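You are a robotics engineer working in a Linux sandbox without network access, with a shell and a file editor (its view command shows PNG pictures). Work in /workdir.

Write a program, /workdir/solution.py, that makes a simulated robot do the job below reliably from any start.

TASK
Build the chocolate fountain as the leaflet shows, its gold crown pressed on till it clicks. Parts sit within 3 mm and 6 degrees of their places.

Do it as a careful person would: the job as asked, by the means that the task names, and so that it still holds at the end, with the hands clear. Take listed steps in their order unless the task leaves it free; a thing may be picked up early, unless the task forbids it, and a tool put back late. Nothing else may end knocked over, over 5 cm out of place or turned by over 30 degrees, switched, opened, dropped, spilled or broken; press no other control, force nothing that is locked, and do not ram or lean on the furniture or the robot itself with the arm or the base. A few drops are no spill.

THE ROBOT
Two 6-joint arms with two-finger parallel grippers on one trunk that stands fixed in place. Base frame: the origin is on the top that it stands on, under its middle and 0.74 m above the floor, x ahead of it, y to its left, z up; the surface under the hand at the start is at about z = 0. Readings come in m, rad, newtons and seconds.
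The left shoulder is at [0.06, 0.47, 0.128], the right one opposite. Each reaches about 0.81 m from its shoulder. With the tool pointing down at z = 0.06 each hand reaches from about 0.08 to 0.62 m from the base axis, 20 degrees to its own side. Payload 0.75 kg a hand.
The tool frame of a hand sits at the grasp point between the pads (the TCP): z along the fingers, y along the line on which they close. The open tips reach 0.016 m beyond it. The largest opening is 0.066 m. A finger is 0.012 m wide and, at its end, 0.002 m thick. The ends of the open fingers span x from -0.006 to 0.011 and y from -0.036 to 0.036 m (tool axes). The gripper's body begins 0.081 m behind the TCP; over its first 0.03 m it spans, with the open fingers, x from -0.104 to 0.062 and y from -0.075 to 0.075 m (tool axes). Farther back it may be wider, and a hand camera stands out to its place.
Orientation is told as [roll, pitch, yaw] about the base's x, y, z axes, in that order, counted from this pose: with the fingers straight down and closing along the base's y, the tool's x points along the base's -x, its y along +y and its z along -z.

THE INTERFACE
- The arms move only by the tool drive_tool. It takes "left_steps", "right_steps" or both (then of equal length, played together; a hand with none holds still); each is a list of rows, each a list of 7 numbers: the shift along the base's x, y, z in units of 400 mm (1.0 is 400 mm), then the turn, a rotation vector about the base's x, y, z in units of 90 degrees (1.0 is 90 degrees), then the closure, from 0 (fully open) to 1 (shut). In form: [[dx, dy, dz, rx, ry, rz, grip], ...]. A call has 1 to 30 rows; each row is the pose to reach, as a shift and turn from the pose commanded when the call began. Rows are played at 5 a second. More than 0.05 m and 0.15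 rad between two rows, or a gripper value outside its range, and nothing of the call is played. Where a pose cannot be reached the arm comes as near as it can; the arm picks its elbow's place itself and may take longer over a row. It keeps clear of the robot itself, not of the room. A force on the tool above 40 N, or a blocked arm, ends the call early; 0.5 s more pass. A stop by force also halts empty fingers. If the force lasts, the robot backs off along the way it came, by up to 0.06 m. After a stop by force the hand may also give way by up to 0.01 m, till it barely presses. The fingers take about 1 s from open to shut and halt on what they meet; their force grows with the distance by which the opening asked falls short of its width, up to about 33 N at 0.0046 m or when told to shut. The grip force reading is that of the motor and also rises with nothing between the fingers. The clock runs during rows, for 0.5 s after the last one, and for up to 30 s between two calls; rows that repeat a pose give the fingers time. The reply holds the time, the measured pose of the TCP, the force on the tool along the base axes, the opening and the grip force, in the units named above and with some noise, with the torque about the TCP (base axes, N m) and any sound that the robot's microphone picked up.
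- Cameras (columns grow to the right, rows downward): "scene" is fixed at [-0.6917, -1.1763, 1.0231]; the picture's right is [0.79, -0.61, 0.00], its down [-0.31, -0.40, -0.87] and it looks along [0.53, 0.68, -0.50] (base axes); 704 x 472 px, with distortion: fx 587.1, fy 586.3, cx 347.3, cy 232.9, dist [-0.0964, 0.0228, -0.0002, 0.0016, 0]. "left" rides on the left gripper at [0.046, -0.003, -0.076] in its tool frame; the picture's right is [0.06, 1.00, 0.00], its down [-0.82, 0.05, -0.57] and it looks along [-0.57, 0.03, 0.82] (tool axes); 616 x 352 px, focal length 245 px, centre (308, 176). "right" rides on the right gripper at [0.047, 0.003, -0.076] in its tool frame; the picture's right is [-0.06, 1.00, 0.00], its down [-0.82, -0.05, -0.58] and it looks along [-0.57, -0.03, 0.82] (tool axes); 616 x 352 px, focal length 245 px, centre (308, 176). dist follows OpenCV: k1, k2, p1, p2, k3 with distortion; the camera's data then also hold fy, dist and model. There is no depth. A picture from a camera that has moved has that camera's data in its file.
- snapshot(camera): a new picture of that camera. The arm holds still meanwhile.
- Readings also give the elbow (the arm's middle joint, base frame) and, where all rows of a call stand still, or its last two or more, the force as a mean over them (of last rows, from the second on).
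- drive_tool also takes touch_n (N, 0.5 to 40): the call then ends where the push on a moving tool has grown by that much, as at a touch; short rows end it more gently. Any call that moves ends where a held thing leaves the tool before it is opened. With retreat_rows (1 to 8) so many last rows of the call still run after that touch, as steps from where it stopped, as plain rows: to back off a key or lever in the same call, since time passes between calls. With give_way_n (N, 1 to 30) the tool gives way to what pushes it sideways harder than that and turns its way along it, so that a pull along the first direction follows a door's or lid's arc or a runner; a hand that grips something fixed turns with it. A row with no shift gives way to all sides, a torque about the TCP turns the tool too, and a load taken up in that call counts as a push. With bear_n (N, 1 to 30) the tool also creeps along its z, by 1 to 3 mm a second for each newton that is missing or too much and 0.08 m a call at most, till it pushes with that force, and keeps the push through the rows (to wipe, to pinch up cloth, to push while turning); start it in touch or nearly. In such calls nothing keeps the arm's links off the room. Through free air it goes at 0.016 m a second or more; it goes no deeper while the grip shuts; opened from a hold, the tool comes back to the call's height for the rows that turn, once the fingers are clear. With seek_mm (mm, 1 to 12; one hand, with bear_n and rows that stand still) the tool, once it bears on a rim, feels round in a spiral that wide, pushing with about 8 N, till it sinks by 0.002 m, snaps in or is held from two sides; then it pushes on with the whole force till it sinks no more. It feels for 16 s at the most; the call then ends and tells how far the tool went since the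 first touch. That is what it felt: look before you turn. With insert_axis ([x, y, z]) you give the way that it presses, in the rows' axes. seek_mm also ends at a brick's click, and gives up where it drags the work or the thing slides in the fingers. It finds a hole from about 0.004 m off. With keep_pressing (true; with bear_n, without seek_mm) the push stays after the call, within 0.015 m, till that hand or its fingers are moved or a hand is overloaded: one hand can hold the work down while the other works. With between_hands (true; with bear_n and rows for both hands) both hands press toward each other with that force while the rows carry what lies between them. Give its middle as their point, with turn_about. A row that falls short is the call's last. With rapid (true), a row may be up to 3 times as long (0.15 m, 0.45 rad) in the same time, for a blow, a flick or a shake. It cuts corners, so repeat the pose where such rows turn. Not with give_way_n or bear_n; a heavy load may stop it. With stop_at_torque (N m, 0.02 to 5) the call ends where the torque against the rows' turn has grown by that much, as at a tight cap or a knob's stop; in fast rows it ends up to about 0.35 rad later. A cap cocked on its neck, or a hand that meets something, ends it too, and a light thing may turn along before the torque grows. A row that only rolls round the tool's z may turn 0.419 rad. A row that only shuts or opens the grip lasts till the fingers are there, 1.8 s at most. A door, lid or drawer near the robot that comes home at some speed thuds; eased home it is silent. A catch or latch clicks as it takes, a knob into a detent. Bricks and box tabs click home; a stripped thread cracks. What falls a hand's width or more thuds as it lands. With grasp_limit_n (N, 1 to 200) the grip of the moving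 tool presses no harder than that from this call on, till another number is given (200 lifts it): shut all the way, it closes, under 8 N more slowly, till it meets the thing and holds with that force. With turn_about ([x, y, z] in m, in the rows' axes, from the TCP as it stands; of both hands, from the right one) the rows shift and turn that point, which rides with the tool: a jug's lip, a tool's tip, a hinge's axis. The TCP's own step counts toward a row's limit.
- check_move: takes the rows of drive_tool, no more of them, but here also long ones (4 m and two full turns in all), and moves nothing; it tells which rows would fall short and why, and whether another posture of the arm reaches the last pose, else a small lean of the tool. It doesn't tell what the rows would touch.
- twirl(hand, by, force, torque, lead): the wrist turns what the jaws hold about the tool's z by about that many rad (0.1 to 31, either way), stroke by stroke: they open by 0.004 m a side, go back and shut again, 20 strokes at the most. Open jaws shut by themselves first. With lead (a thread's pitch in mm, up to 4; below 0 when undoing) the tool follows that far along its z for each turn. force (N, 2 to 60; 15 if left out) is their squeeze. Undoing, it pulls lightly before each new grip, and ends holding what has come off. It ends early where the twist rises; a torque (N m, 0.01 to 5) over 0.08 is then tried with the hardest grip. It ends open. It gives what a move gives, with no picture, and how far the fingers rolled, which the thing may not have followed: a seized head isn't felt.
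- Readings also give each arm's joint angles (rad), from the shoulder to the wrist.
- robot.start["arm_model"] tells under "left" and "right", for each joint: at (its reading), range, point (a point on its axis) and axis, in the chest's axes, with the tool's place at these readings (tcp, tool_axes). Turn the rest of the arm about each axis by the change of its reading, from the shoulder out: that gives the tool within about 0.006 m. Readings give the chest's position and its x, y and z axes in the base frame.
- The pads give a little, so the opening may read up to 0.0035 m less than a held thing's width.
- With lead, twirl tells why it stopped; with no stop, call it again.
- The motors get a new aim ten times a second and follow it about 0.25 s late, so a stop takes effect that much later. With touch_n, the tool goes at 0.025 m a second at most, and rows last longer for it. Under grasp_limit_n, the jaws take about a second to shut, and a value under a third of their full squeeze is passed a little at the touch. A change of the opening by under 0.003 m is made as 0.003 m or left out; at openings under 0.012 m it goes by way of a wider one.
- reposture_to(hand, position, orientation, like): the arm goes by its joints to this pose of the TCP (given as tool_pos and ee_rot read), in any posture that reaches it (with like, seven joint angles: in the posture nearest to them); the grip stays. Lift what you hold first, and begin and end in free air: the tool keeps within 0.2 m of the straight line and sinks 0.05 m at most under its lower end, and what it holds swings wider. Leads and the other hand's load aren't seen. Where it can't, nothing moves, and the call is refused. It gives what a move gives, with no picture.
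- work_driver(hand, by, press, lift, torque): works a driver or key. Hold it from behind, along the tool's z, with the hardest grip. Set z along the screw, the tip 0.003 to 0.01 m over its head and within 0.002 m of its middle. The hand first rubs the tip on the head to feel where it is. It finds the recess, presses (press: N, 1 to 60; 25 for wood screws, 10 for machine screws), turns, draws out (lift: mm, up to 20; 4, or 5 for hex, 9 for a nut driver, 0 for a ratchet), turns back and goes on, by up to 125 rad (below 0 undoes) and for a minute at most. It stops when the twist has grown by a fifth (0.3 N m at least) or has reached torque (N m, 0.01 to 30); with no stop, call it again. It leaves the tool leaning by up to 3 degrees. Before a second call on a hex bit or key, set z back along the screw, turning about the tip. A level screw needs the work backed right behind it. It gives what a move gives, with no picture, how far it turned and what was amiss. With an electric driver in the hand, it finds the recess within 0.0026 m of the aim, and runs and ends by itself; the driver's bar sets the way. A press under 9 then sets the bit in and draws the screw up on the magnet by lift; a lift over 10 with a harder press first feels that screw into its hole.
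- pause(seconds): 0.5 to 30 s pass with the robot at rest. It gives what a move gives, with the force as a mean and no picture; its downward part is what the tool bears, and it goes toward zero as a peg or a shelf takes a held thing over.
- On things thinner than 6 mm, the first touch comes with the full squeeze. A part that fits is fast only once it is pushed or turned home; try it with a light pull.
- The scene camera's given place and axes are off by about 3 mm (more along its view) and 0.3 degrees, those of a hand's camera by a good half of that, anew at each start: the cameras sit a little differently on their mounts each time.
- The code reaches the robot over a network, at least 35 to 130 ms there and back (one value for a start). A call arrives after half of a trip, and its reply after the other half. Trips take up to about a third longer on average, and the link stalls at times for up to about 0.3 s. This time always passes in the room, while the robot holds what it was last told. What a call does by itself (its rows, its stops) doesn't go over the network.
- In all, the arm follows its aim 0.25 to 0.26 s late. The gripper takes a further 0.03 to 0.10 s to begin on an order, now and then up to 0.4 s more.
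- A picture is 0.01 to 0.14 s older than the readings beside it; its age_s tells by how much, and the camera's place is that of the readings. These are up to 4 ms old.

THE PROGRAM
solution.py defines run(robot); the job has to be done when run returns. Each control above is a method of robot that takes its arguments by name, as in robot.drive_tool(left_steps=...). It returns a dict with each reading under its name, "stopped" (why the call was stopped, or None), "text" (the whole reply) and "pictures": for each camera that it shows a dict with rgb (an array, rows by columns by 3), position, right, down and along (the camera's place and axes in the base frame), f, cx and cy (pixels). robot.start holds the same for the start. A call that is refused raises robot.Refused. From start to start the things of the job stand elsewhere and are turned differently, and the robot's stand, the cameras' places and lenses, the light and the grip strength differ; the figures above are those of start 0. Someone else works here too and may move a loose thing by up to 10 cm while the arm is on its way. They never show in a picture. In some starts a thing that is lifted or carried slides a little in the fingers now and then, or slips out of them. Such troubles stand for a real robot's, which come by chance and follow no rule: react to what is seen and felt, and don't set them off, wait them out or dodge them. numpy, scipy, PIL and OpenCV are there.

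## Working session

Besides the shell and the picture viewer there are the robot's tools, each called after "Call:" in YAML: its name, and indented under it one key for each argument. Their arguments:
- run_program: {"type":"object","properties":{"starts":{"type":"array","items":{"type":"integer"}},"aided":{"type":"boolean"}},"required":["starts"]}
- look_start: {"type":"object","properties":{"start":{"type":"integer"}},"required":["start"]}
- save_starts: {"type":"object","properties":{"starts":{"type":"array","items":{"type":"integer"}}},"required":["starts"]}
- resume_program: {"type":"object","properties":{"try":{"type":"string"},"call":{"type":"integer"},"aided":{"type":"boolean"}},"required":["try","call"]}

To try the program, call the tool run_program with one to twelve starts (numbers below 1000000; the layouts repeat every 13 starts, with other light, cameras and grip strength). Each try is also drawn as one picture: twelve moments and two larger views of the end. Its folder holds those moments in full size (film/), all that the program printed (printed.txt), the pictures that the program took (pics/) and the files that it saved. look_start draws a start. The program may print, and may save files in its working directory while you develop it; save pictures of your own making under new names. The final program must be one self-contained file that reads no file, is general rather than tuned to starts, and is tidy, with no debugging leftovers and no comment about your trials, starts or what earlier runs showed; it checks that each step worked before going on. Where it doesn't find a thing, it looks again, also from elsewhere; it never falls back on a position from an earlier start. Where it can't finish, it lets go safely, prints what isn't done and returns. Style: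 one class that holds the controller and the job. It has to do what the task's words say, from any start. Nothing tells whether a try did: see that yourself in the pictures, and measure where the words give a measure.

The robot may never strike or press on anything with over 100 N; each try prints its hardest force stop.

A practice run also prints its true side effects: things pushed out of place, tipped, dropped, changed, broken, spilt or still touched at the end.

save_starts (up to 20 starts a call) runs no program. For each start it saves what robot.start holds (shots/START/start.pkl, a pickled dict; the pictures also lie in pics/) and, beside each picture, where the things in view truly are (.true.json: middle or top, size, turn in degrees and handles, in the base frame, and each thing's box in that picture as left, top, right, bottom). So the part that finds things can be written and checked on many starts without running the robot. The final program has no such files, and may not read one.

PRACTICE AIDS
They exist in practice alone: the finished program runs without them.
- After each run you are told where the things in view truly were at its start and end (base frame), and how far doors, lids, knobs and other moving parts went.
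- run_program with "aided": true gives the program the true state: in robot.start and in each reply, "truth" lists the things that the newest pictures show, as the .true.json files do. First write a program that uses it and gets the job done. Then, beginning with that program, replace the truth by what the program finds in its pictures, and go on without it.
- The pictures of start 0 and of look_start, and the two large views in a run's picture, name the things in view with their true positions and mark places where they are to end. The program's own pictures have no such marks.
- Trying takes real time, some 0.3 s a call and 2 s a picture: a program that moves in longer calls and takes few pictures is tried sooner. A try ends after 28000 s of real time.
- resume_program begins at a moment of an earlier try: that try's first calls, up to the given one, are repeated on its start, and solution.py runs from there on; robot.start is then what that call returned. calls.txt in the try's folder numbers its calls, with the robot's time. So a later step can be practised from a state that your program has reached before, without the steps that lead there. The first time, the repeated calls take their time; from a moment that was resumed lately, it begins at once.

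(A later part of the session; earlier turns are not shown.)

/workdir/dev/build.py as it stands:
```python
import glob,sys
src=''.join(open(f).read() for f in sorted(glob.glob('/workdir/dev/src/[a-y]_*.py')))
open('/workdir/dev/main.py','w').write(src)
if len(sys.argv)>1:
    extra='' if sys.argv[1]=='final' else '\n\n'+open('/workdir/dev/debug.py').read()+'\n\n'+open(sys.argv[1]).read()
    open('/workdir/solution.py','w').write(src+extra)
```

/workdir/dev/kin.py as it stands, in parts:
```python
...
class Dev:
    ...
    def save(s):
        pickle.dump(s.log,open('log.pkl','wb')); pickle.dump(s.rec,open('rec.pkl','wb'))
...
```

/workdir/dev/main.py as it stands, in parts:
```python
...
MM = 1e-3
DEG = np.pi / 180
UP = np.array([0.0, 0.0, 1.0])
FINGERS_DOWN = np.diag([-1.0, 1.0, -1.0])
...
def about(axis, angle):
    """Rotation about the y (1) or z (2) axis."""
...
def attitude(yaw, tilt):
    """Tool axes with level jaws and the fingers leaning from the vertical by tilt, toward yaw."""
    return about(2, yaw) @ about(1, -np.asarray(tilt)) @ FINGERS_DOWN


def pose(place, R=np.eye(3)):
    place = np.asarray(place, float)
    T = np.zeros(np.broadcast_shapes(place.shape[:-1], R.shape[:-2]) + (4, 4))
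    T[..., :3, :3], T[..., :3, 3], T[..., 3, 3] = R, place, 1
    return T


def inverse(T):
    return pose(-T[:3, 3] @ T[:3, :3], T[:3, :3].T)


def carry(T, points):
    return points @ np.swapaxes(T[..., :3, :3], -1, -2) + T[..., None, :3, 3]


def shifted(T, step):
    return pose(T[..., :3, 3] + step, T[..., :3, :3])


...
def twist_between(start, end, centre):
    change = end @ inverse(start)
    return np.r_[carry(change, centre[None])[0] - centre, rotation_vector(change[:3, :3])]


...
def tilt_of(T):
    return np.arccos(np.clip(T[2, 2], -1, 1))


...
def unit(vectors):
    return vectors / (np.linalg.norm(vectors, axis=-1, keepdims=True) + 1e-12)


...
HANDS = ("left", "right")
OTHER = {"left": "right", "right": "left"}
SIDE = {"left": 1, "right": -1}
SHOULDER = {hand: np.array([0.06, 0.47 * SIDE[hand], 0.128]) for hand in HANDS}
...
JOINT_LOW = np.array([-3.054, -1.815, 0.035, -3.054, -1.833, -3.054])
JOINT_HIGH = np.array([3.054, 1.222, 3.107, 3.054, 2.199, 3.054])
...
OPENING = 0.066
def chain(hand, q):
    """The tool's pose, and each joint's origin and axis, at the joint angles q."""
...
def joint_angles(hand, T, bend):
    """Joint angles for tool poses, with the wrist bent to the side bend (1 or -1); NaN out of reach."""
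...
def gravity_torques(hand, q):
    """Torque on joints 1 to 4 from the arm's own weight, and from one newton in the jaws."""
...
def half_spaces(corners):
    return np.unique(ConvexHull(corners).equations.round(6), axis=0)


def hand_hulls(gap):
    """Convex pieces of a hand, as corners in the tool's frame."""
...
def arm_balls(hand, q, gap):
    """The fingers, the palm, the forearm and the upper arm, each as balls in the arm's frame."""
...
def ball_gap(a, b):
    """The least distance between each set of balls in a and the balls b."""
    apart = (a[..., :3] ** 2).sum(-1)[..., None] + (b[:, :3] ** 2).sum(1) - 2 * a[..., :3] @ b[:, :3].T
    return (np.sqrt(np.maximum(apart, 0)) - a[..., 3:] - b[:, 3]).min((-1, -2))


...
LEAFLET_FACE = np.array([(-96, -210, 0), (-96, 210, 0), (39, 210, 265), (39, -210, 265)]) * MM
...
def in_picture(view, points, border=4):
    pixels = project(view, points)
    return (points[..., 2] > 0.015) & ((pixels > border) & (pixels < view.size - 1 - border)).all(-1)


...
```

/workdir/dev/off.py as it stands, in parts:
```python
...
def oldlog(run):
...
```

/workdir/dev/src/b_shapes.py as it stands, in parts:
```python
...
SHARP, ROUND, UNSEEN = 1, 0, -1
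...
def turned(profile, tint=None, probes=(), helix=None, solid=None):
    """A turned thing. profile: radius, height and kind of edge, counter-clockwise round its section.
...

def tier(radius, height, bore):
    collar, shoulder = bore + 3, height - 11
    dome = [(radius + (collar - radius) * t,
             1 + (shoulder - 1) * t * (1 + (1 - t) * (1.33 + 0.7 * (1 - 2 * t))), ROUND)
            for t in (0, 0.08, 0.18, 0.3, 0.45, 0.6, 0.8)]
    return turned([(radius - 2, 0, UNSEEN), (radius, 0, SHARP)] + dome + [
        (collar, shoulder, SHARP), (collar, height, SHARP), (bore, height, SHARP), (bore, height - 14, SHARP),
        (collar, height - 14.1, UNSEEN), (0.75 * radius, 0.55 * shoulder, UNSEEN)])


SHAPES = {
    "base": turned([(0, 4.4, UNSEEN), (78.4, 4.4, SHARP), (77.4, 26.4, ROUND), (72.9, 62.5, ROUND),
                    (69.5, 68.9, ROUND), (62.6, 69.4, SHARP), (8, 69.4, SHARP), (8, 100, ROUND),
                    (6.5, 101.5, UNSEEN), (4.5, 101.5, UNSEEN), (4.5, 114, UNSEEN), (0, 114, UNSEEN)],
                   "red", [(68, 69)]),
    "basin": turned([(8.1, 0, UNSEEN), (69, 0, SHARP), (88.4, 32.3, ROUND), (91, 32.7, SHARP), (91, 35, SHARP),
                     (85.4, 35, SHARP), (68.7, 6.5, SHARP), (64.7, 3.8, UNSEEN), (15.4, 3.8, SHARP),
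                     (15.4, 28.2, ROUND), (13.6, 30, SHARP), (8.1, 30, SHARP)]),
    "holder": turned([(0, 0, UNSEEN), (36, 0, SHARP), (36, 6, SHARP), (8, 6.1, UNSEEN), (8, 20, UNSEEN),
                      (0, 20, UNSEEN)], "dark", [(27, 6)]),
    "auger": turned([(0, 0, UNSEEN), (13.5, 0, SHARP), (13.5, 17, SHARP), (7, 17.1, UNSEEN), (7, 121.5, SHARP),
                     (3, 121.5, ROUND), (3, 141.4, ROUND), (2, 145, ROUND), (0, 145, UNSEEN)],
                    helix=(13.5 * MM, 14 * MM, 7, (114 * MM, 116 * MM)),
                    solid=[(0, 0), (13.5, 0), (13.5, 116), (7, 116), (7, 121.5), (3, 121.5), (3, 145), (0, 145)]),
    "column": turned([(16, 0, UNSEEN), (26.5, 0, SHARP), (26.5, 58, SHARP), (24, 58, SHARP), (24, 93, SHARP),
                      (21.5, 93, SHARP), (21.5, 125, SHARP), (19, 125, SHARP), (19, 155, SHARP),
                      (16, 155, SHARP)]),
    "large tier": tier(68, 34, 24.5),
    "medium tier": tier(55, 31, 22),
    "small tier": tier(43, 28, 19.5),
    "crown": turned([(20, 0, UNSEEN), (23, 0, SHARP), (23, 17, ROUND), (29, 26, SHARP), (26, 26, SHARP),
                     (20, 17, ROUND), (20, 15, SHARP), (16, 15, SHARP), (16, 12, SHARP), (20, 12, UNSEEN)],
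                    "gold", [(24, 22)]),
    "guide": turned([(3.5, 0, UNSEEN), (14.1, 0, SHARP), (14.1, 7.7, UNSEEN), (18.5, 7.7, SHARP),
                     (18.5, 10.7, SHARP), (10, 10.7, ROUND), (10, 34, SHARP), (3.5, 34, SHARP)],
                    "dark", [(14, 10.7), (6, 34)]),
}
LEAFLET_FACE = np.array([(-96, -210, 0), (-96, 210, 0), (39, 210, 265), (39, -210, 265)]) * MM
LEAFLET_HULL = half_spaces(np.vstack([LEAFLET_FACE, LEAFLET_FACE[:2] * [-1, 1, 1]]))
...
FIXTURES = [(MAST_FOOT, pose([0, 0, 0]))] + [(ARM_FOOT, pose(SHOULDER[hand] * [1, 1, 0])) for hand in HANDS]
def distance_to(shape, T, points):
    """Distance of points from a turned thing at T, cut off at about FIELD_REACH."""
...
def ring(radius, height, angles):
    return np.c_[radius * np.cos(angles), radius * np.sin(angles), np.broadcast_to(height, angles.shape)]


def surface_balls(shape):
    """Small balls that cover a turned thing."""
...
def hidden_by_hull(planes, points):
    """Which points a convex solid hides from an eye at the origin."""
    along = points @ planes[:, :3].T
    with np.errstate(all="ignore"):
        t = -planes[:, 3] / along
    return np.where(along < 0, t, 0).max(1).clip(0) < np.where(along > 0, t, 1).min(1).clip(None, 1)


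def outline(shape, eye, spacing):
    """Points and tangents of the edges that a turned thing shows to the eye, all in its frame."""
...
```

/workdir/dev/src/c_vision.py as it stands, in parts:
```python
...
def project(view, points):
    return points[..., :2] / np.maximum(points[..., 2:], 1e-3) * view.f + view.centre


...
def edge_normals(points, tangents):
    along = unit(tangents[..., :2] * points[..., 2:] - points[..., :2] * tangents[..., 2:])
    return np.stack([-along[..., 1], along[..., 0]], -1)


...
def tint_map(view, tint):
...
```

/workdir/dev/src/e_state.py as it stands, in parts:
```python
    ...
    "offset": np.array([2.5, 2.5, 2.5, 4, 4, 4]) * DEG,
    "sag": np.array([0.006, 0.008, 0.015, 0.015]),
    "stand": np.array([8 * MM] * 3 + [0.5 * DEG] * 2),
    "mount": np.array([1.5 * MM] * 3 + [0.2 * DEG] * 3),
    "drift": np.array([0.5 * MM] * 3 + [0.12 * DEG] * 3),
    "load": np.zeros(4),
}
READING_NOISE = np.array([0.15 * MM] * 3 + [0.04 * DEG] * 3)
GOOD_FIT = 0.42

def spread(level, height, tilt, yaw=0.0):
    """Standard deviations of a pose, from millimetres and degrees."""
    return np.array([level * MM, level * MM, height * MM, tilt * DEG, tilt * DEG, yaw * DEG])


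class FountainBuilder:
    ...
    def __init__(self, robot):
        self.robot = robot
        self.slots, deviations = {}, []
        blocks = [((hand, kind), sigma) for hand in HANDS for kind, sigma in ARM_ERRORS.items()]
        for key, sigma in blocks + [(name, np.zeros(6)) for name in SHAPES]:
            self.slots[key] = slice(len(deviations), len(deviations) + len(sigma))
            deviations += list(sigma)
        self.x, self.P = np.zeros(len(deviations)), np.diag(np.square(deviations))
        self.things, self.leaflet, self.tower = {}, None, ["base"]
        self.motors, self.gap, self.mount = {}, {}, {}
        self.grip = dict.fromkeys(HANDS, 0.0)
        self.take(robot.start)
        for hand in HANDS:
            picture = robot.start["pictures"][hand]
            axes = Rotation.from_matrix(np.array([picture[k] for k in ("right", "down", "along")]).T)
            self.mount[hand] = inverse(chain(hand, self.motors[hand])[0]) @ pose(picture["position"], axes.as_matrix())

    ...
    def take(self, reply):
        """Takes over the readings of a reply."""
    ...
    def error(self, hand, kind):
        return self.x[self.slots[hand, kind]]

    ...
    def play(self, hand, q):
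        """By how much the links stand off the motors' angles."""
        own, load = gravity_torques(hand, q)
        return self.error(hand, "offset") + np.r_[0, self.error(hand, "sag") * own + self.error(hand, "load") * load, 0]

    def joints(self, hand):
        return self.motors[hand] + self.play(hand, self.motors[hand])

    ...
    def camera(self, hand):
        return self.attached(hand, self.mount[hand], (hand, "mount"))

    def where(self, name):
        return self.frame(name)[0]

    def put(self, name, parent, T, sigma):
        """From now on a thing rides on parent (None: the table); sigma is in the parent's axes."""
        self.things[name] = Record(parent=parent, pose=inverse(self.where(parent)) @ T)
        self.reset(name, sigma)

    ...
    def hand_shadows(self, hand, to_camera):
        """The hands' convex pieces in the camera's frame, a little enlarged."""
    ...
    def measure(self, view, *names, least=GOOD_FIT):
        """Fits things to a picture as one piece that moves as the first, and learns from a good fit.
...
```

View /workdir/tmp/s.png

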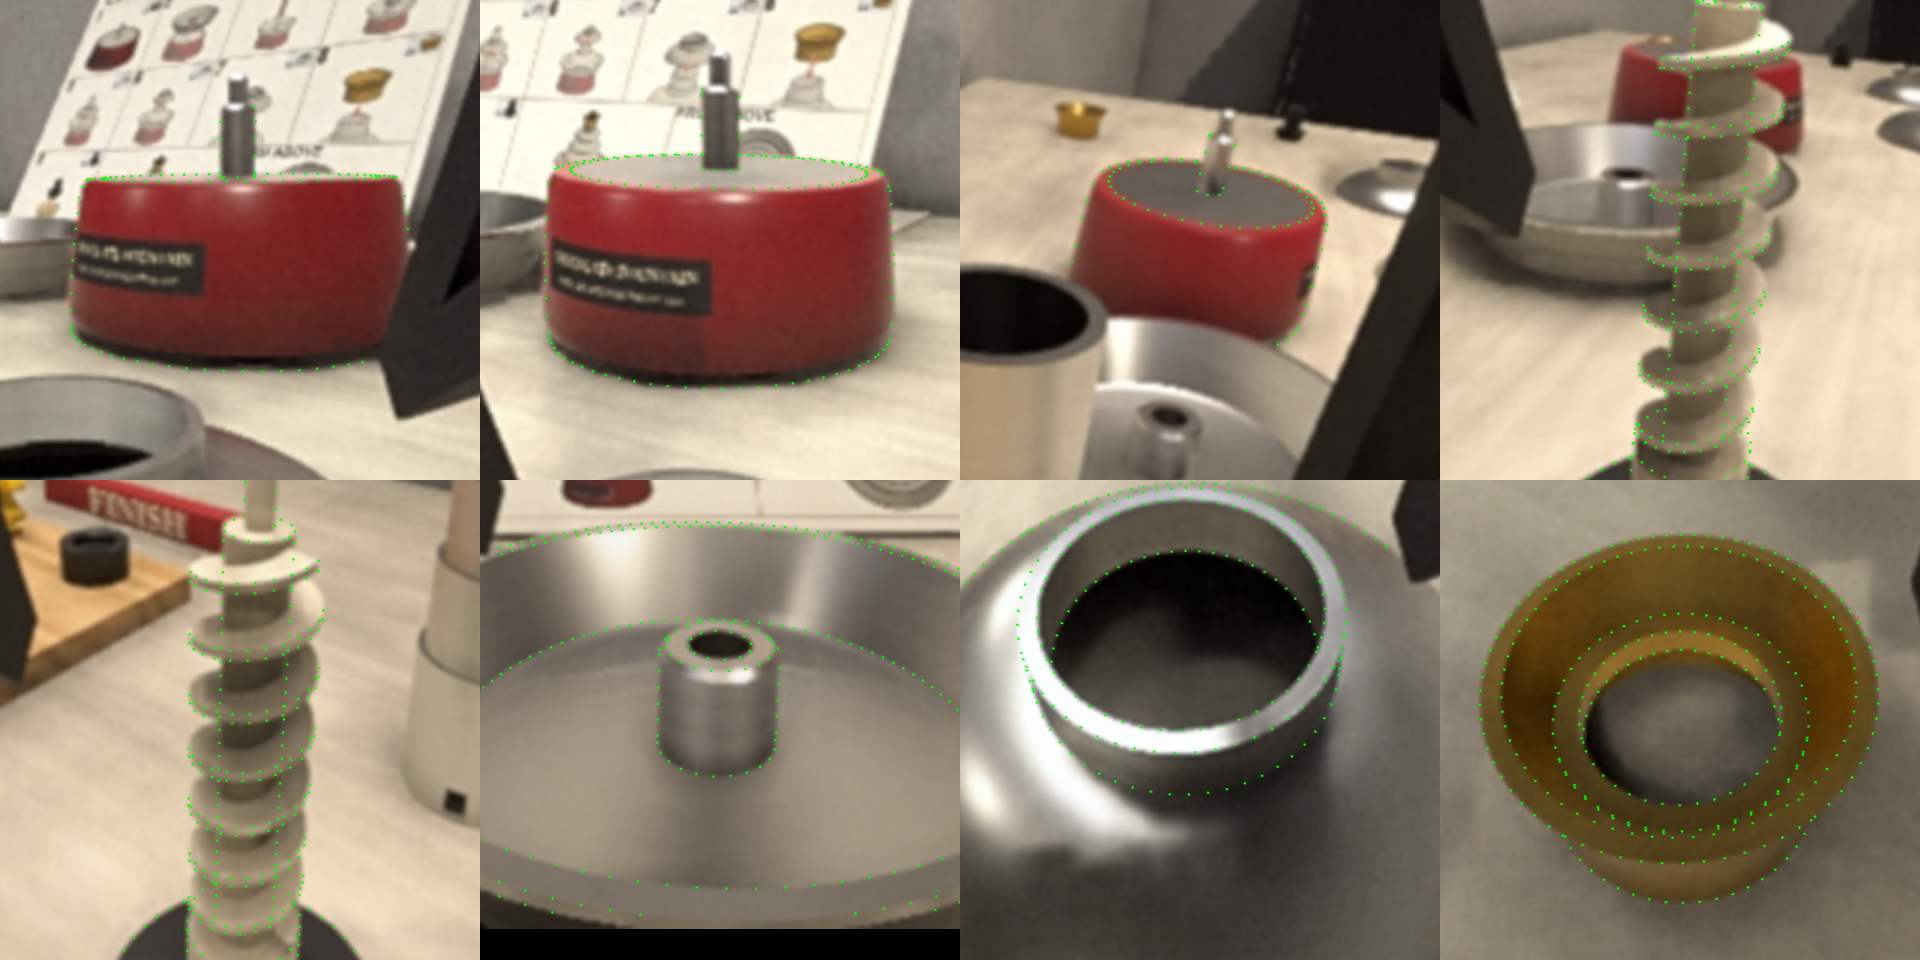

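```bash
cd /workdir/dev/src && python3 - <<'E'
s=open('b_shapes.py').read()
a=s.index('def tier('); b=s.index('LEAFLET_FACE =')
s=s[:a]+'''def tier(radius, height, bore):
    collar, shoulder = bore + 3, height - 11
    dome = [(radius + (collar - radius) * t,
             0.6 + (shoulder - 0.6) * t * (1 + (1 - t) * (1.35 + 0.95 * (1 - 2 * t))), ROUND)
            for t in (0, 0.08, 0.18, 0.3, 0.45, 0.6, 0.8)]
    return turned([(radius - 2, 0, UNSEEN), (radius, 0, SHARP)] + dome + [
        (collar, shoulder, SHARP), (collar, height, SHARP), (bore, height, SHARP), (bore, height - 13.4, SHARP),
        (collar, height - 13.5, UNSEEN), (0.75 * radius, 0.55 * shoulder, UNSEEN)])


SHAPES = {
    "base": turned([(0, 0.5, UNSEEN), (77.8, 0.5, SHARP), (77.9, 12, ROUND), (76.4, 35, ROUND), (72.4, 63.4, ROUND),
                    (69.2, 69.4, ROUND), (62.3, 70, SHARP), (7.9, 70, SHARP), (7.9, 100.4, ROUND),
                    (6.5, 102, UNSEEN), (4.5, 102, UNSEEN), (4.5, 115, UNSEEN), (0, 115, UNSEEN)],
                   "red", [(68, 69)]),
    "basin": turned([(8.2, 0, UNSEEN), (68.7, 0, SHARP), (89, 31.8, ROUND), (90.9, 32.8, SHARP), (90.9, 35, SHARP),
                     (85.3, 35, SHARP), (69, 6.2, SHARP), (65, 4, UNSEEN), (15.5, 4, SHARP),
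                     (15.5, 28.3, ROUND), (13.8, 30, SHARP), (8.2, 30, SHARP)]),
    "holder": turned([(0, 0, UNSEEN), (35.8, 0, SHARP), (35.8, 7.6, SHARP), (8, 7.7, UNSEEN), (8, 20, UNSEEN),
                      (0, 20, UNSEEN)], "dark", [(27, 7.6)]),
    "auger": turned([(0, 0, UNSEEN), (13.6, 0, SHARP), (13.6, 17.5, SHARP), (6.9, 17.6, UNSEEN), (6.9, 120, SHARP),
                     (3, 120, ROUND), (3, 142, ROUND), (1.5, 145, ROUND), (0, 145, UNSEEN)],
                    helix=(13.5 * MM, 14 * MM, 6.75, (115 * MM, 117 * MM)),
                    solid=[(0, 0), (13.5, 0), (13.5, 117), (7, 117), (7, 120), (3, 120), (3, 145), (0, 145)]),
    "column": turned([(15.8, 0, UNSEEN), (26.45, 0, SHARP), (26.45, 58, SHARP), (23.95, 58, SHARP),
                      (23.95, 93, SHARP), (21.45, 93, SHARP), (21.45, 125, SHARP), (18.95, 125, SHARP),
                      (18.95, 155, SHARP), (15.8, 155, SHARP)]),
    "large tier": tier(67.4, 34, 24.4),
    "medium tier": tier(54.6, 31, 21.9),
    "small tier": tier(42.7, 28, 19.4),
    "crown": turned([(19.5, 0, UNSEEN), (23, 0, SHARP), (23, 16, ROUND), (29, 26, SHARP), (26, 26, SHARP),
                     (20, 16, ROUND), (20, 15, SHARP), (16, 15, SHARP), (16, 10, SHARP), (19.5, 10, UNSEEN)],
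                    "gold", [(24, 23)]),
    "guide": turned([(3.4, 0, UNSEEN), (13.8, 0, SHARP), (13.8, 7.8, UNSEEN), (18.5, 7.8, SHARP),
                     (18.5, 10.8, SHARP), (10, 10.8, ROUND), (10, 34, SHARP), (3.4, 34, SHARP)],
                    "dark", [(14, 10.8), (6, 34)]),
}
'''+s[b:]
open('b_shapes.py','w').write(s)
s=open('e_state.py').read()
s=s.replace('"sag": np.array([0.006, 0.008, 0.015, 0.015])','"sag": np.array([0.002, 0.005, 0.012, 0.012])').replace('"drift": np.array([0.5 * MM] * 3 + [0.12 * DEG] * 3)','"drift": np.array([0.4 * MM] * 3 + [0.08 * DEG] * 3)').replace('[0.15 * MM] * 3 + [0.04 * DEG] * 3','[0.12 * MM] * 3 + [0.03 * DEG] * 3')
open('e_state.py','w').write(s)
E
cat > f_move.py <<'E'
    # ------------------------------------------------------------ planning

    def held(self, hand):
        return next((name for name, thing in self.things.items() if thing.parent == hand), None)

    def reach(self, hand, T, bend):
        """Joint angles that truly bring the tool to the poses T; NaN where they come too near a limit."""
        q = joint_angles(hand, inverse(self.stand(hand)) @ T, bend)
        motors = q - self.error(hand, "offset")
        fine = ((motors > JOINT_LOW + 0.1) & (motors < JOINT_HIGH - 0.1)).all(-1) & (motors[..., 2] > 0.55)
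        return np.where(fine[..., None], q, np.nan)

    def balls(self, hand, q, gap=None):
        """Balls that cover the fingers, the palm, the forearm, the upper arm and what is held."""
        groups = list(arm_balls(hand, q, self.gap[hand] if gap is None else gap))
        name = self.held(hand)
        if name:
            cover = surface_balls(SHAPES[name])
            centres = carry(chain(hand, q)[0] @ inverse(self.where(hand)) @ self.where(name), cover[:, :3])
            groups.append(np.concatenate([centres, np.broadcast_to(cover[:, 3:], centres[..., :1].shape)], -1))
        stand = self.stand(hand)
        return [np.concatenate([carry(stand, group[..., :3]), group[..., 3:]], -1) for group in groups]

    def clearance(self, hand, q, near=(), gap=None, avoid=None):
        """The least free space round an arm in each posture.

        The fingers and their load may come close to the things named in near, and then to the table.
        avoid are balls to keep away from; by default the other arm as it stands.
        """
        fingers, palm, forearm, upper, *load = self.balls(hand, q, gap)
        front, back = np.concatenate([fingers, *load], -2), np.concatenate([palm, forearm], -2)
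        both = np.concatenate([front, back], -2)
        whole = np.concatenate([both, upper[..., 3:, :]], -2)
        x, y, z, radius = np.moveaxis(whole, -1, 0)
        low = back if near else both
        own = np.linalg.norm(both[..., :-forearm.shape[-2], None, :3] - upper[..., None, :, :3], axis=-1)
        spaces = [low[..., 2] - low[..., 3], TABLE[0][1] - x - radius,
                  np.maximum(np.minimum(TABLE[1][1] - y, y - TABLE[1][0]), z - CLUTTER_HEIGHT) - radius,
                  own.min(-1) - 0.04 - both[..., :-forearm.shape[-2], 3]]
        spaces += [distance_to(shape, T, both[..., :3]) - both[..., 3] for shape, T in FIXTURES]
        for name, thing in self.things.items():
            if thing.parent not in HANDS:
                part = back if name in near else whole
                spaces.append(distance_to(SHAPES[name], self.where(name), part[..., :3]) - part[..., 3])
        if self.leaflet is not None:
            local = carry(inverse(self.leaflet), whole[..., :3])
            spaces.append((local @ LEAFLET_HULL[:, :3].T + LEAFLET_HULL[:, 3]).max(-1) - radius - 0.01)
        if avoid is None:
            avoid = np.vstack(self.balls(OTHER[hand], self.joints(OTHER[hand])))
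        least = np.min([space.min(-1) for space in spaces], axis=0)
        return np.minimum(least, ball_gap(whole, avoid)) if len(avoid) else least

    def rate(self, hand, T, wanted=0.03, **conditions):
        """For each sequence of poses, its best joint angles, its clearance and how well it suits the arm."""
        q = np.stack([self.reach(hand, T, bend) for bend in (1, -1)])
        with np.errstate(invalid="ignore"):
            fine = ((np.abs(q[..., 4]) > 0.22).all(-1) & (np.abs(q[..., 3]) < 2.3).all(-1)
                    & (np.abs(np.diff(q, axis=-2)) < 1.2).all((-1, -2)))
        space, merit = np.full((2,) + fine.shape, -np.inf)
        if fine.any():
            good = q[fine]
            space[fine] = self.clearance(hand, good, **conditions).min(-1)
            merit[fine] = (np.minimum(space[fine], wanted) + 0.02 * np.minimum(np.abs(good[..., 4]).min(-1), 0.55)
                           + 0.02 * np.minimum(good[..., 2].min(-1), 0.9)
                           - 0.002 * np.abs(good[..., [3, 5]]).mean(-2).sum(-1))
        best = merit.argmax(0), np.arange(len(T))
        return q[best], space[best], merit[best]

    def route(self, hand, goal, margin=0.03):
        """Postures that lead to goal, with more free space the farther they lie from both ends."""
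        start = self.joints(hand)
        ends = self.clearance(hand, np.array([start, goal])) - 3 * MM

        def raised(q, height):
            same = self.reach(hand, shifted(self.stand(hand) @ chain(hand, q)[0], height * UP), np.sign(q[4]))
            return same if np.abs(same - q).max() < 1.5 else q - [0, 2 * height, 0, 0, 0, 0]

        def slack(stops):
            q = np.vstack([np.linspace(a, b, 2 + int(np.abs(b - a).max() / 0.04)) for a, b in zip(stops, stops[1:])])
            way = np.r_[0, np.linalg.norm(np.diff(chain(hand, q)[0][:, :3, 3], axis=0), axis=1).cumsum()]
            needed = np.minimum(margin, np.minimum(ends[0] + 0.1 * way, ends[1] + 0.1 * (way[-1] - way)))
            return (self.clearance(hand, q) - needed).min()

        options = [[start, goal]]
        for height in (0.06, 0.13, 0.2, 0.28):
            a, b = raised(start, height), raised(goal, height)
            options += [[start, a, goal], [start, b, goal], [start, a, b, goal]]
        random = np.random.default_rng(0)
        for _ in range(60):
            a, b = (raised(q, random.uniform(0, 0.2)) for q in (start, goal))
            via = (a + b) / 2 + random.normal([0, -0.3, 0, 0, 0, 0], [0.3, 0.3, 0.3, 0.4, 0.4, 0.4])
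            options.append([start, a, np.clip(via, JOINT_LOW + 0.3, JOINT_HIGH - 0.3), b, goal])
        slacks = []
        for stops in options:
            slacks.append(slack(stops))
            if slacks[-1] >= 0:
                break
        if max(slacks) < -0.4 * margin:
            raise RuntimeError(f"the {hand} arm has no free way")
        return options[int(np.argmax(slacks))]

    # ------------------------------------------------------------ moving

    def travel(self, hand, goal):
        """Goes through free air to a posture."""
        stops = self.route(hand, goal)
        for a, b in zip(stops, stops[1:]):
            for q in np.linspace(a, b, 2 + int((np.abs(b - a) * [1, 1, 1, 0.5, 0.7, 0.4]).max() / 0.7))[1:]:
                motors = q - self.play(hand, q)
                motors[1] -= SHOULDER_GIVE * gravity_torques(hand, q)[0][0]
                T = chain(hand, motors)[0]
                self.check(hand, self.robot.reposture_to(
                    hand=hand, position=T[:3, 3].tolist(), like=np.insert(motors, 2, 0).tolist(),
                    orientation=Rotation.from_matrix(T[:3, :3] @ FINGERS_DOWN).as_euler("xyz").tolist()))

    def drive(self, hand, shifts, turns=None, **options):
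        """Plays rows of shifts and turns, counted from the pose now commanded."""
        turns = np.zeros_like(shifts) if turns is None else turns
        rows = np.c_[np.divide(shifts, 0.4), np.divide(turns, np.pi / 2), np.full(len(shifts), self.grip[hand])]
        return self.check(hand, self.robot.drive_tool(**{hand + "_steps": rows.tolist()}, **options))

    def check(self, hand, reply):
        self.take(reply)
        name = self.held(hand)
        if name and self.gap[hand] < PARTS[name].width - 6 * MM:
            raise RuntimeError(f"the {name} has left the fingers")
        if reply["stopped"]:
            raise RuntimeError(f"the {hand} arm was stopped: {reply['stopped']}")
        return reply

    def shift(self, hand, step, turn=np.zeros(3), pace=10 * MM):
        """Moves the tool in a straight line, by pace in each row."""
        count = int(min(29, 1 + max(np.linalg.norm(step) / pace, np.linalg.norm(turn) / 0.05)))
        share = np.minimum(np.arange(1, count + 2) / count, 1)[:, None]
        return self.drive(hand, share * step, share * turn)

    def steer(self, hand, goal, slack=1.5 * DEG, pace=10 * MM):
        """Moves the tool by what it lacks of the pose goal; a turn smaller than slack is left out."""
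        now = self.where(hand)
        twist = twist_between(now, goal, now[:3, 3])
        return self.shift(hand, twist[:3], twist[3:] * (np.linalg.norm(twist[3:]) > slack), pace)

    def open_to(self, hand, gap):
        self.grip[hand] = float(np.clip(1 - gap / OPENING, 0, 1))
        self.drive(hand, np.zeros((1, 3)))

    def posture(self, hand, heading, radius, height, tilt):
        """Joint angles with the tool at radius from the shoulder; heading counts toward the robot's middle."""
        yaw = -SIDE[hand] * heading * DEG
        place = SHOULDER[hand] * [1, 1, 0] + [radius * np.cos(yaw), radius * np.sin(yaw), height]
        return joint_angles(hand, pose(place, attitude(yaw, tilt * DEG)), 1)

    def rest(self, hand):
        self.travel(hand, self.posture(hand, *REST))

    def viewpoints(self, hand, target, yaws, dips, distances, row=0.15):
        """Tool poses whose camera looks at target, dipping by dips, with the target row radians above its middle."""
        mount = self.mount[hand]
        sight = mount[:3, :3] @ [0, -np.sin(row), np.cos(row)]
        yaw, dip, distance = (grid.ravel() for grid in np.meshgrid(yaws, dips, distances, indexing="ij"))
        R = attitude(yaw, np.pi / 2 - dip - np.arctan2(-sight[0], sight[2]))
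        place = target - np.einsum("nij,nj->ni", R, mount[:3, 3] + distance[:, None] * sight)
        return Record(poses=pose(place, R)[:, None], yaw=yaw, dip=dip, distance=distance)

E
cat > d_plan.py <<'E'
# ---------------------------------------------------------------- the workplace and the steps

TABLE = ((0.03, 0.74), (-0.68, 0.56))
CLUTTER_HEIGHT = 0.09
SHOULDER_GIVE = 0.0036
REST = (20, 0.22, 0.33, 10)
SURVEY = ((60, 0.38, 0.31, 15),)
FINGER_CORNER = np.array([10, 0, 15]) * MM


def part(tilts, onto, **lengths):
    return Record(tilts=np.array(tilts) * DEG, onto=onto, **{key: mm * MM for key, mm in lengths.items()})


# In the leaflet's order. A part is gripped where it is width thick, the fingers leaning by one of tilts,
# their lowest corner tip above its foot and past beyond its axis. Its hole's mouth lies mouth above its foot.
# Its foot ends seat above the table. It clears the tower hover above that, and meets the close fit on
# the thing onto gate above it.
PARTS = {
    "basin": part((30, 35, 40), "base", width=31, tip=11, past=3, mouth=0, seat=70, hover=45, gate=32),
    "auger": part((52, 56, 60), "base", width=27, tip=5, past=8, mouth=0, seat=102, hover=13, gate=13),
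    "column": part((54, 58, 62, 66), "basin", width=48, tip=64, past=10, mouth=0, seat=74, hover=160, gate=26),
    "large tier": part((46, 50, 54), "column", width=55, tip=24.5, past=1, mouth=20, seat=112, hover=135, gate=35),
    "medium tier": part((46, 50, 54), "column", width=50, tip=21.5, past=1, mouth=17, seat=150, hover=97, gate=32),
    "small tier": part((42, 46, 50, 54), "column", width=45, tip=18.5, past=1, mouth=14, seat=185, hover=62, gate=30),
    "crown": part((42, 46, 50, 54), "column", width=58, tip=14, past=6, mouth=0, seat=219, hover=28, gate=10),
    "guide": part((42, 46, 50, 54), "auger", width=20, tip=20, past=5, mouth=0, seat=226, hover=21, gate=21),
}


E
cd /workdir; python3 dev/build.py; cat > tmp/cov.py <<'E'
import sys; sys.path.insert(0,'dev')
from off import *
L,T,b,view=oldlog('007_start10'); v=view(L[0])
gx,gy=np.meshgrid(np.arange(0.08,0.68,0.02),np.arange(-0.62,0.56,0.02)); G=np.c_[gx.ravel(),gy.ravel(),np.full(gx.size,0.03)]
G=G[(np.hypot(G[:,0]-0.06,np.abs(G[:,1])-0.47)>0.135)&(np.hypot(G[:,0],G[:,1])>0.1)&~((G[:,0]>0.55)&(G[:,1]>0.03))]
h='right'; M=b.mount[h]; hulls=[half_spaces(carry(inverse(M),c))-[0,0,0,0.002] for c in hand_hulls(0.066)[:4]]
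off=np.array([[0,0,0],[.03,0,0],[-.03,0,0],[0,.03,0],[0,-.03,0]]); G=np.vstack([G[G[:,1]<0.04]]); C=[];V=[]
for hd in range(-20,91,10):
  for r in np.arange(0.14,0.47,0.04):
    for z in(0.31,0.35):
      for t in(-20,-10,0,10,20):
        q=b.posture(h,hd,r,z,t)
        if np.isnan(q).any() or q[2]<0.65 or q[4]>2.0 or (q<JOINT_LOW+.1).any(): continue
        if b.clearance(h,q[None],avoid=[])[0]<0.04: continue
        cam=chain(h,q)[0]@M; X=carry(inverse(cam),(G[:,None]+off).reshape(-1,3)); ok=in_picture(v,X,12)&(np.linalg.norm(X,axis=1)<0.56)
        for pl in hulls: ok&=~hidden_by_hull(pl,X)
        C.append((hd,round(r,2),z,t)); V.append(ok.reshape(-1,5).all(1))
V=np.array(V,float); val=np.array([0,3,4.5,5,5.1]+[5.1]*20)
for n in (6,7,8):
    S=list(np.random.default_rng(0).integers(0,len(C),n))
    for it in range(6):
        for k in range(n):
            base=V[S].sum(0)-V[S[k]]; S[k]=int(val[(base+V).astype(int)].sum(1).argmax())
    c=V[S].sum(0); print(n,sorted(C[i] for i in S),[(c==k).sum() for k in range(5)],G[c==0][:,:2].tolist())
E
python3 tmp/cov.py
```

```text
6 [(0, np.float64(0.22), 0.31, -10), (30, np.float64(0.14), 0.31, 0), (30, np.float64(0.38), 0.31, 0), (40, np.float64(0.26), 0.31, -10), (40, np.float64(0.42), 0.31, 10), (70, np.float64(0.22), 0.31, -10)] [np.int64(58), np.int64(250), np.int64(393), np.int64(204), np.int64(48)] [[0.08, -0.62], [0.1, -0.62], [0.12000000000000001, -0.62], [0.14, -0.62], [0.16000000000000003, -0.62], [0.18000000000000002, -0.62], [0.2, -0.62], [0.4600000000000001, -0.62], [0.4800000000000001, -0.62], [0.6200000000000001, -0.62], [0.64, -0.62], [0.66, -0.62], [0.68, -0.62], [0.1, -0.6], [0.12000000000000001, -0.6], [0.14, -0.6], [0.16000000000000003, -0.6], [0.18000000000000002, -0.6], [0.2, -0.6], [0.64, -0.6], [0.66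, -0.6], [0.68, -0.6], [0.14, -0.58], [0.16000000000000003, -0.58], [0.18000000000000002, -0.58], [0.2, -0.58], [0.66, -0.58], [0.68, -0.58], [0.18000000000000002, -0.5599999999999999], [0.2, -0.5599999999999999], [0.68, -0.5599999999999999], [0.18000000000000002, -0.5399999999999999], [0.2, -0.5399999999999999], [0.68, -0.5399999999999999], [0.2, -0.5199999999999999], [0.66, -0.5199999999999999], [0.68, -0.5199999999999999], [0.2, -0.4999999999999999], [0.66, -0.4999999999999999], [0.68, -0.4999999999999999], [0.2, -0.47999999999999987], [0.66, -0.47999999999999987], [0.68, -0.47999999999999987], [0.66, -0.45999999999999985], [0.68, -0.45999999999999985], [0.14, -0.35999999999999976], [0.1, -0.33999999999999975], [0.12000000000000001, -0.33999999999999975], [0.08, -0.31999999999999973], [0.1, -0.31999999999999973], [0.68, -0.31999999999999973], [0.66, -0.2999999999999997], [0.68, -0.2999999999999997], [0.68, 5.551115123125783e-16], [0.38000000000000006, 0.020000000000000573], [0.4600000000000001, 0.020000000000000573], [0.4800000000000001, 0.020000000000000573], [0.68, 0.020000000000000573]]
7 [(-10, np.float64(0.14), 0.31, 0), (0, np.float64(0.26), 0.31, -10), (30, np.float64(0.14), 0.31, 0), (30, np.float64(0.42), 0.31, 0), (40, np.float64(0.3), 0.31, 0), (40, np.float64(0.38), 0.31, 20), (70, np.float64(0.22), 0.31, -10)] [np.int64(23), np.int64(219), np.int64(408), np.int64(230), np.int64(73)] [[0.08, -0.62], [0.1, -0.62], [0.12000000000000001, -0.62], [0.14, -0.62], [0.66, -0.62], [0.68, -0.62], [0.1, -0.6], [0.12000000000000001, -0.6], [0.14, -0.6], [0.16000000000000003, -0.6], [0.68, -0.6], [0.14, -0.58], [0.16000000000000003, -0.58], [0.68, -0.58], [0.14, -0.35999999999999976], [0.1, -0.33999999999999975], [0.12000000000000001, -0.33999999999999975], [0.08, -0.31999999999999973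], [0.1, -0.31999999999999973], [0.68, -0.2799999999999997], [0.24000000000000005, -0.2599999999999997], [0.4000000000000001, 0.020000000000000573], [0.68, 0.020000000000000573]]
8 [(-10, np.float64(0.14), 0.31, 0), (0, np.float64(0.26), 0.31, -10), (20, np.float64(0.38), 0.31, 20), (30, np.float64(0.34), 0.31, 0), (40, np.float64(0.22), 0.31, -10), (40, np.float64(0.42), 0.31, 0), (70, np.float64(0.14), 0.31, 0), (70, np.float64(0.22), 0.31, -10)] [np.int64(18), np.int64(122), np.int64(375), np.int64(319), np.int64(97)] [[0.08, -0.62], [0.1, -0.62], [0.12000000000000001, -0.62], [0.14, -0.62], [0.1, -0.6], [0.12000000000000001, -0.6], [0.14, -0.6], [0.16000000000000003, -0.6], [0.14, -0.58], [0.16000000000000003, -0.58], [0.2, -0.43999999999999984], [0.2, -0.4199999999999998], [0.18000000000000002, -0.3999999999999998], [0.2, -0.3999999999999998], [0.68, -0.3799999999999998], [0.38000000000000006, 0.020000000000000573], [0.4000000000000001, 0.020000000000000573], [0.68, 0.020000000000000573]]
```

```bash
cd /workdir/dev/src && python3 - <<'E'
s=open('d_plan.py').read()
s=s.replace('SURVEY = ((60, 0.38, 0.31, 15),)','''SURVEY = ((70, 0.22, 0.31, -10), (70, 0.14, 0.31, 0), (-10, 0.14, 0.31, 0), (0, 0.26, 0.31, -10),
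          (40, 0.22, 0.31, -10), (30, 0.34, 0.31, 0), (20, 0.38, 0.31, 20), (40, 0.42, 0.31, 0))''')
s=s.replace('CLUTTER_HEIGHT = 0.09','CLUTTER_HEIGHT, TALLEST_THING = 0.09, 0.18')
open('d_plan.py','w').write(s)
s=open('f_move.py').read()
s=s.replace('spaces = [low[..., 2] - low[..., 3], TABLE','spaces = [low[..., 2] - low[..., 3] - self.floor, TABLE')
open('f_move.py','w').write(s)
s=open('e_state.py').read()
s=s.replace('''self.things, self.leaflet, self.tower = {}, None, ["base"]''','''self.things, self.leaflet, self.tower, self.floor = {}, None, ["base"], TALLEST_THING''')
open('e_state.py','w').write(s)
s=open('c_vision.py').read()
s+='''def read_map(view, layer, points):
    """A map's values where the points show, and whether they do."""
    seen = in_picture(view, points)
    column, row = np.moveaxis(np.where(seen[..., None], project(view, points) + 0.5, 0).astype(int), -1, 0)
    return layer[row, column], seen & view.free[row, column]


def edge_support(view, points, tangents):
    """For each set of edge points: the mean agreement with the picture, times the share seen; and that share."""
    directions, seen = read_map(view, view.soft, points)
    nx, ny = np.moveaxis(edge_normals(points, tangents), -1, 0)
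    agreement = directions[..., 0] * (nx * nx - ny * ny) + directions[..., 1] * 2 * nx * ny
    return (agreement * seen).mean(-1), seen.mean(-1)


def turned_support(view, shape, places, count):
    """edge_support for a turned thing upright at each of the places, lessened where its colour is missing."""
    eye, to_camera = view.camera[:3, 3] - places, inverse(view.camera).astype(np.float32)
    away = np.hypot(eye[:, 0], eye[:, 1])
    support, share = np.zeros((2, len(places)))
    showing = in_picture(view, carry(to_camera, places + UP * shape.height / 2), -30) & (away < 0.5)
    band = np.where(showing, away // 0.03, -1)
    tint = tint_map(view, shape.tint) if shape.tint else None
    for index in (np.flatnonzero(band == b) for b in np.unique(band[showing])):
        points, tangents = outline(shape, np.array([away[index].mean(), 0, eye[0, 2]]), shape.radius / 12)
        chosen = np.linspace(0, len(points) - 1, count).astype(int)
        T = to_camera @ pose(places[index], about(2, np.arctan2(eye[index, 1], eye[index, 0]))).astype(np.float32)
        support[index], share[index] = edge_support(
            view, carry(T, points[chosen].astype(np.float32)),
            tangents[chosen].astype(np.float32) @ np.swapaxes(T[:, :3, :3], 1, 2))
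        if shape.tint:
            probes = np.vstack([ring(r, z, np.arange(8) * np.pi / 4) for r, z in shape.probes])
            tinted, seen = read_map(view, tint, carry(T, probes))
            support[index] *= np.minimum(1, 1.6 * (tinted & seen).sum(1) / np.maximum(seen.sum(1), 1))
    return support, share


def leaflet_support(view, places, yaw):
    sides = np.roll(LEAFLET_FACE, -1, 0) - LEAFLET_FACE
    points = (LEAFLET_FACE + sides * np.linspace(0.02, 0.98, 16)[:, None, None]).reshape(-1, 3)
    T = inverse(view.camera) @ pose(places, about(2, yaw))
    return edge_support(view, carry(T, points), np.tile(unit(sides), (16, 1)) @ T[0, :3, :3].T)


def grid(xs, ys, step, height=0.0):
    x, y = np.meshgrid(np.arange(*xs, step), np.arange(*ys, step))
    return np.c_[x.ravel(), y.ravel(), np.full(x.size, height)]


def likely_places(views, shape, places, most=8):
    """Scores and places at which a turned thing best explains the pictures."""
    support, share = np.sum([turned_support(view, shape, places, 48) for view in views], axis=0)
    score, peaks = support / (share + 0.5), []
    for _ in range(most):
        peaks.append(places[score.argmax()])
        score[np.linalg.norm(places - peaks[-1], axis=1) < 0.015] = -1
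    around = np.array(peaks)[:, None] + grid((-4.5 * MM, 5 * MM), (-4.5 * MM, 5 * MM), 1.5 * MM)
    support, share = np.stack([turned_support(view, shape, around.reshape(-1, 3), 120) for view in views],
                              axis=1).reshape(2, len(views), most, -1)
    scores = support.max(2).sum(0) / (share.mean(2).sum(0) + 0.4)
    return list(zip(scores, around[np.arange(most), support.sum(0).argmax(1)]))


'''
open('c_vision.py','w').write(s)
E
cat > g_find.py <<'E'
    # ------------------------------------------------------------ finding the things

    def survey(self, hands=HANDS, turn=0):
        """Pictures of the table from above."""
        views = []
        for hand in hands:
            self.rest(OTHER[hand])
            for heading, *others in SURVEY:
                self.travel(hand, self.posture(hand, heading + turn, *others))
                views.append(self.look(hand))
        return views

    def locate(self, views):
        """Notes in each view where its camera was and which pixels the hands leave free."""
        now = self.motors, self.gap
        for view in views:
            self.motors, self.gap = view.motors, view.gap
            view.camera = self.camera(view.hand)[0]
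            pixels = grid((2, view.size[0]), (2, view.size[1]), 4)
            rays = 0.3 * ((pixels - np.r_[view.centre, 0]) / view.f + UP)
            hidden = np.any([hidden_by_hull(planes, rays)
                             for planes in self.hand_shadows(view.hand, inverse(view.camera))], axis=0)
            view.free = cv2.resize((~hidden).astype(np.uint8).reshape(len(np.unique(pixels[:, 1])), -1),
                                   tuple(view.size), interpolation=cv2.INTER_NEAREST) > 0
            view.soft = cv2.GaussianBlur(view.directions, (0, 0), 1.3)
        self.motors, self.gap = now
        return views

    def find_base(self, views):
        """Takes the biggest red patch on the table for the base."""
        patches = [(0, None)]
        for view in self.locate(views):
            red = cv2.morphologyEx(tint_map(view, "red").astype(np.uint8), cv2.MORPH_OPEN, np.ones((2, 2)))
            for contour in cv2.findContours(red, cv2.RETR_EXTERNAL, cv2.CHAIN_APPROX_SIMPLE)[0]:
                corners = (cv2.convexHull(contour)[:, 0] - view.centre) / view.f
                rays = np.c_[corners, np.ones(len(corners))] @ view.camera[:3, :3].T
                if len(rays) > 4 and unit(rays)[:, 2].max() < -0.35:
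                    spots = view.camera[:3, 3] + rays * (0.04 - view.camera[2, 3]) / rays[:, 2:]
                    middle, sides, _ = cv2.minAreaRect(spots[:, :2].astype(np.float32))
                    if TABLE[0][0] < middle[0] < TABLE[0][1] and TABLE[1][0] < middle[1] < TABLE[1][1]:
                        patches.append((min(sides), middle))
        width, middle = max(patches, key=lambda patch: patch[0])
        if width > 0.09:
            self.put("base", None, pose([*middle, 0]), spread(25, 0, 0))
        return width > 0.09

    def calibrate(self, hand, angles):
        """Learns an arm's errors by looking at the base from several sides; angles are yaw and dip."""
        good = 0
        for side, dip in angles:
            target = self.where("base")[:3, 3] + 0.05 * UP
            toward = target - SHOULDER[hand]
            yaw = np.arctan2(toward[1], toward[0]) + side * DEG
            options = self.viewpoints(hand, target, yaw + np.arange(-20, 21, 10) * DEG,
                                      (dip + np.arange(-10, 21, 5)) * DEG, np.arange(0.2, 0.45, 0.025), 0.3)
            q, space, merit = self.rate(hand, options.poses, 0.04)
            merit -= 0.05 * options.distance + 0.02 * (np.abs(options.yaw - yaw) + np.abs(options.dip - dip * DEG))
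            best = np.where(space > 0.035, merit, -np.inf).argmax()
            if space[best] > 0.035:
                self.travel(hand, q[best, 0])
                good += (self.measure(self.look(hand), "base", least=0.6) or 0) >= 0.6
        return good

    def find(self, views, names, xs=TABLE[0], ys=TABLE[1]):
        """Puts those of the things on the table that the views show; returns the names of the others."""
        self.locate(views)
        places, candidates = grid(xs, ys, 4 * MM), []
        for name in names:
            self.things.pop(name, None)
        standing = [(self.where(name)[:3, 3], SHAPES[name].radius)
                    for name, thing in self.things.items() if thing.parent is None]
        standing += [(T[:3, 3], 0.8 * shape.radius) for shape, T in FIXTURES]
        for name in names:
            apart = [np.linalg.norm(places - spot, axis=1) > 0.9 * (radius + SHAPES[name].radius)
                     for spot, radius in standing]
            candidates += [(score, name, place)
                           for score, place in likely_places(views, SHAPES[name], places[np.all(apart, axis=0)])]
        for score, name, place in sorted(candidates, key=lambda candidate: -candidate[0]):
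            free = all(np.linalg.norm(place - spot) > 0.85 * (radius + SHAPES[name].radius) for spot, radius in standing)
            if score > LEAST_SUPPORT and free and name not in self.things:
                self.put(name, None, pose(place), spread(2.5, 0.1, 0.1))
                standing.append((place, SHAPES[name].radius))
        return [name for name in names if name not in self.things]

    def find_leaflet(self, views):
        places, best = grid((0.3, TABLE[0][1]), (-0.5, 0.5), 5 * MM), (LEAST_SUPPORT / 2, None)
        for yaw in np.arange(-10, 11, 2) * DEG:
            support, share = np.sum([leaflet_support(view, places, yaw) for view in views], axis=0)
            score = support / (share + 1)
            if score.max() > best[0]:
                best = score.max(), pose(places[score.argmax()], about(2, yaw))
        self.leaflet = best[1]

    def explore(self):
        """Finds the base, learns the arms' errors from it and finds all the parts."""
        views = self.survey()
        if not self.find_base(views):
            views += self.survey(turn=12)
            if not self.find_base(views):
                raise RuntimeError("the base is not to be seen")
        for hand in HANDS[::-1]:
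            self.rest(OTHER[hand])
            if self.calibrate(hand, ((0, 50), (35, 45), (-35, 45), (0, 35))) < 2:
                raise RuntimeError(f"the {hand} camera cannot make out the base")
            self.rest(hand)
        missing = self.find(views, [name for name in SHAPES if name not in ("base", "auger")])
        self.find_leaflet(views)
        for view in views:
            for name in self.things:
                if np.linalg.norm(self.where(name)[:3, 3] - view.camera[:3, 3]) < 0.48:
                    self.measure(view, name, least=0.55)
        self.floor = 0
        return missing

E
sed -i 's/^GOOD_FIT = 0.42/GOOD_FIT, LEAST_SUPPORT = 0.42, 0.12/' e_state.py
cd /workdir; cat > dev/debug.py <<'E'
import pickle, time, os, traceback
np.set_printoptions(precision=1, suppress=True, linewidth=200)
NAMES={'base':'fountain base','basin':'fountain basin','auger':'auger','holder':'auger holder','column':'fountain column','large tier':'large fountain tier','medium tier':'medium fountain tier','small tier':'small fountain tier','crown':'fountain crown','guide':'auger guide','leaflet':'fountain leaflet'}
class Spy:
    def __init__(s,robot,n=0):
        s._r=robot; s.n=n; s.start=robot.start; s.Refused=robot.Refused; s.T={}; s.pic=None; s.note(robot.start)
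    def note(s,r):
        for t in r.get('truth') or []: s.T[t['name']]=t
    def __getattr__(s,k):
        f=getattr(s._r,k)
        def g(**kw):
            s.n+=1; r=f(**kw); s.note(r)
            if k=='snapshot': s.pic=r['pictures'][kw['camera']]
            else:
                extra=[l for l in r['text'].split('\n') if l and not l.startswith(('left_','right_','chest','time_s')) and 'joints allow' not in l]
                if extra or r.get('stopped'): print('   !',s.n,k,r.get('stopped'),extra)
            return r
        return g
class Debug(FountainBuilder):
    verbose=True; views=None
    def look(s,hand):
        v=super().look(hand); v.n=s.robot.n; v.pic=s.robot.pic
        if s.views is None: s.views=[]
        s.views.append(dict(n=v.n,hand=hand,motors=v.motors,gap=v.gap,pic={k:x for k,x in v.pic.items() if k!='rgb'},state=s.state(),truth=dict(s.robot.T)))
        os.makedirs('v',exist_ok=True); np.save(f'v/{v.n}.npy',v.pic['rgb'])
        return v
    def fit(s,view,names):
        f=super().fit(view,names)
        if s.verbose: print(f'    fit {view.n} {view.hand} {names[0]}+{len(names)-1}', 'none' if f is None else f'n{f.count} sc {f.score:.2f} sur {f.surprise:.1f} {f.twist[:3]*1e3} {f.twist[3:]/DEG}')
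        return f
    def state(s): return pickle.dumps({k:v for k,v in s.__dict__.items() if k not in('robot','views','reply')})
    def mark(s,tag):
        print(f'MARK {tag} call {s.robot.n} t={s.reply["time_s"]}'); open(f'state_{s.robot.n}.pkl','wb').write(s.state())
    def load(s,path):
        s.__dict__.update(pickle.load(open(path,'rb'))); s.take(s.robot.start); s.robot.n=0
    def dump(s): pickle.dump(s.views,open('views.pkl','wb'))
    def compare(s):
        for n in s.things:
            t=s.robot.T.get(NAMES[n]); T=s.where(n)
            if t: c=T[:3,3]+T[:3,2]*t['size'][2]/2; print('  ',n,T[:3,3]*1e3,'err',(c-t['centre'])*1e3,'tilt %.1f/%s'%(tilt_of(T)/DEG,t['tilt']),'yaw %.0f/%s'%(np.arctan2(T[1,0],T[0,0])/DEG,t['yaw']))
        t=s.robot.T.get('fountain leaflet')
        if s.leaflet is not None and t: print('   leaflet',s.leaflet[:2,3]*1e3,np.arctan2(s.leaflet[1,0],s.leaflet[0,0])/DEG,t['centre'],t['yaw'])
E
cat > tmp/r1.py <<'E'
def run(robot):
    b=Debug(Spy(robot)); t=time.process_time()
    try:
        print('missing',b.explore()); b.compare(); b.mark('explored')
    except Exception: traceback.print_exc()
    print('cpu',time.process_time()-t); b.dump()
E
python3 dev/build.py tmp/r1.py
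```

```text
(no output)
```

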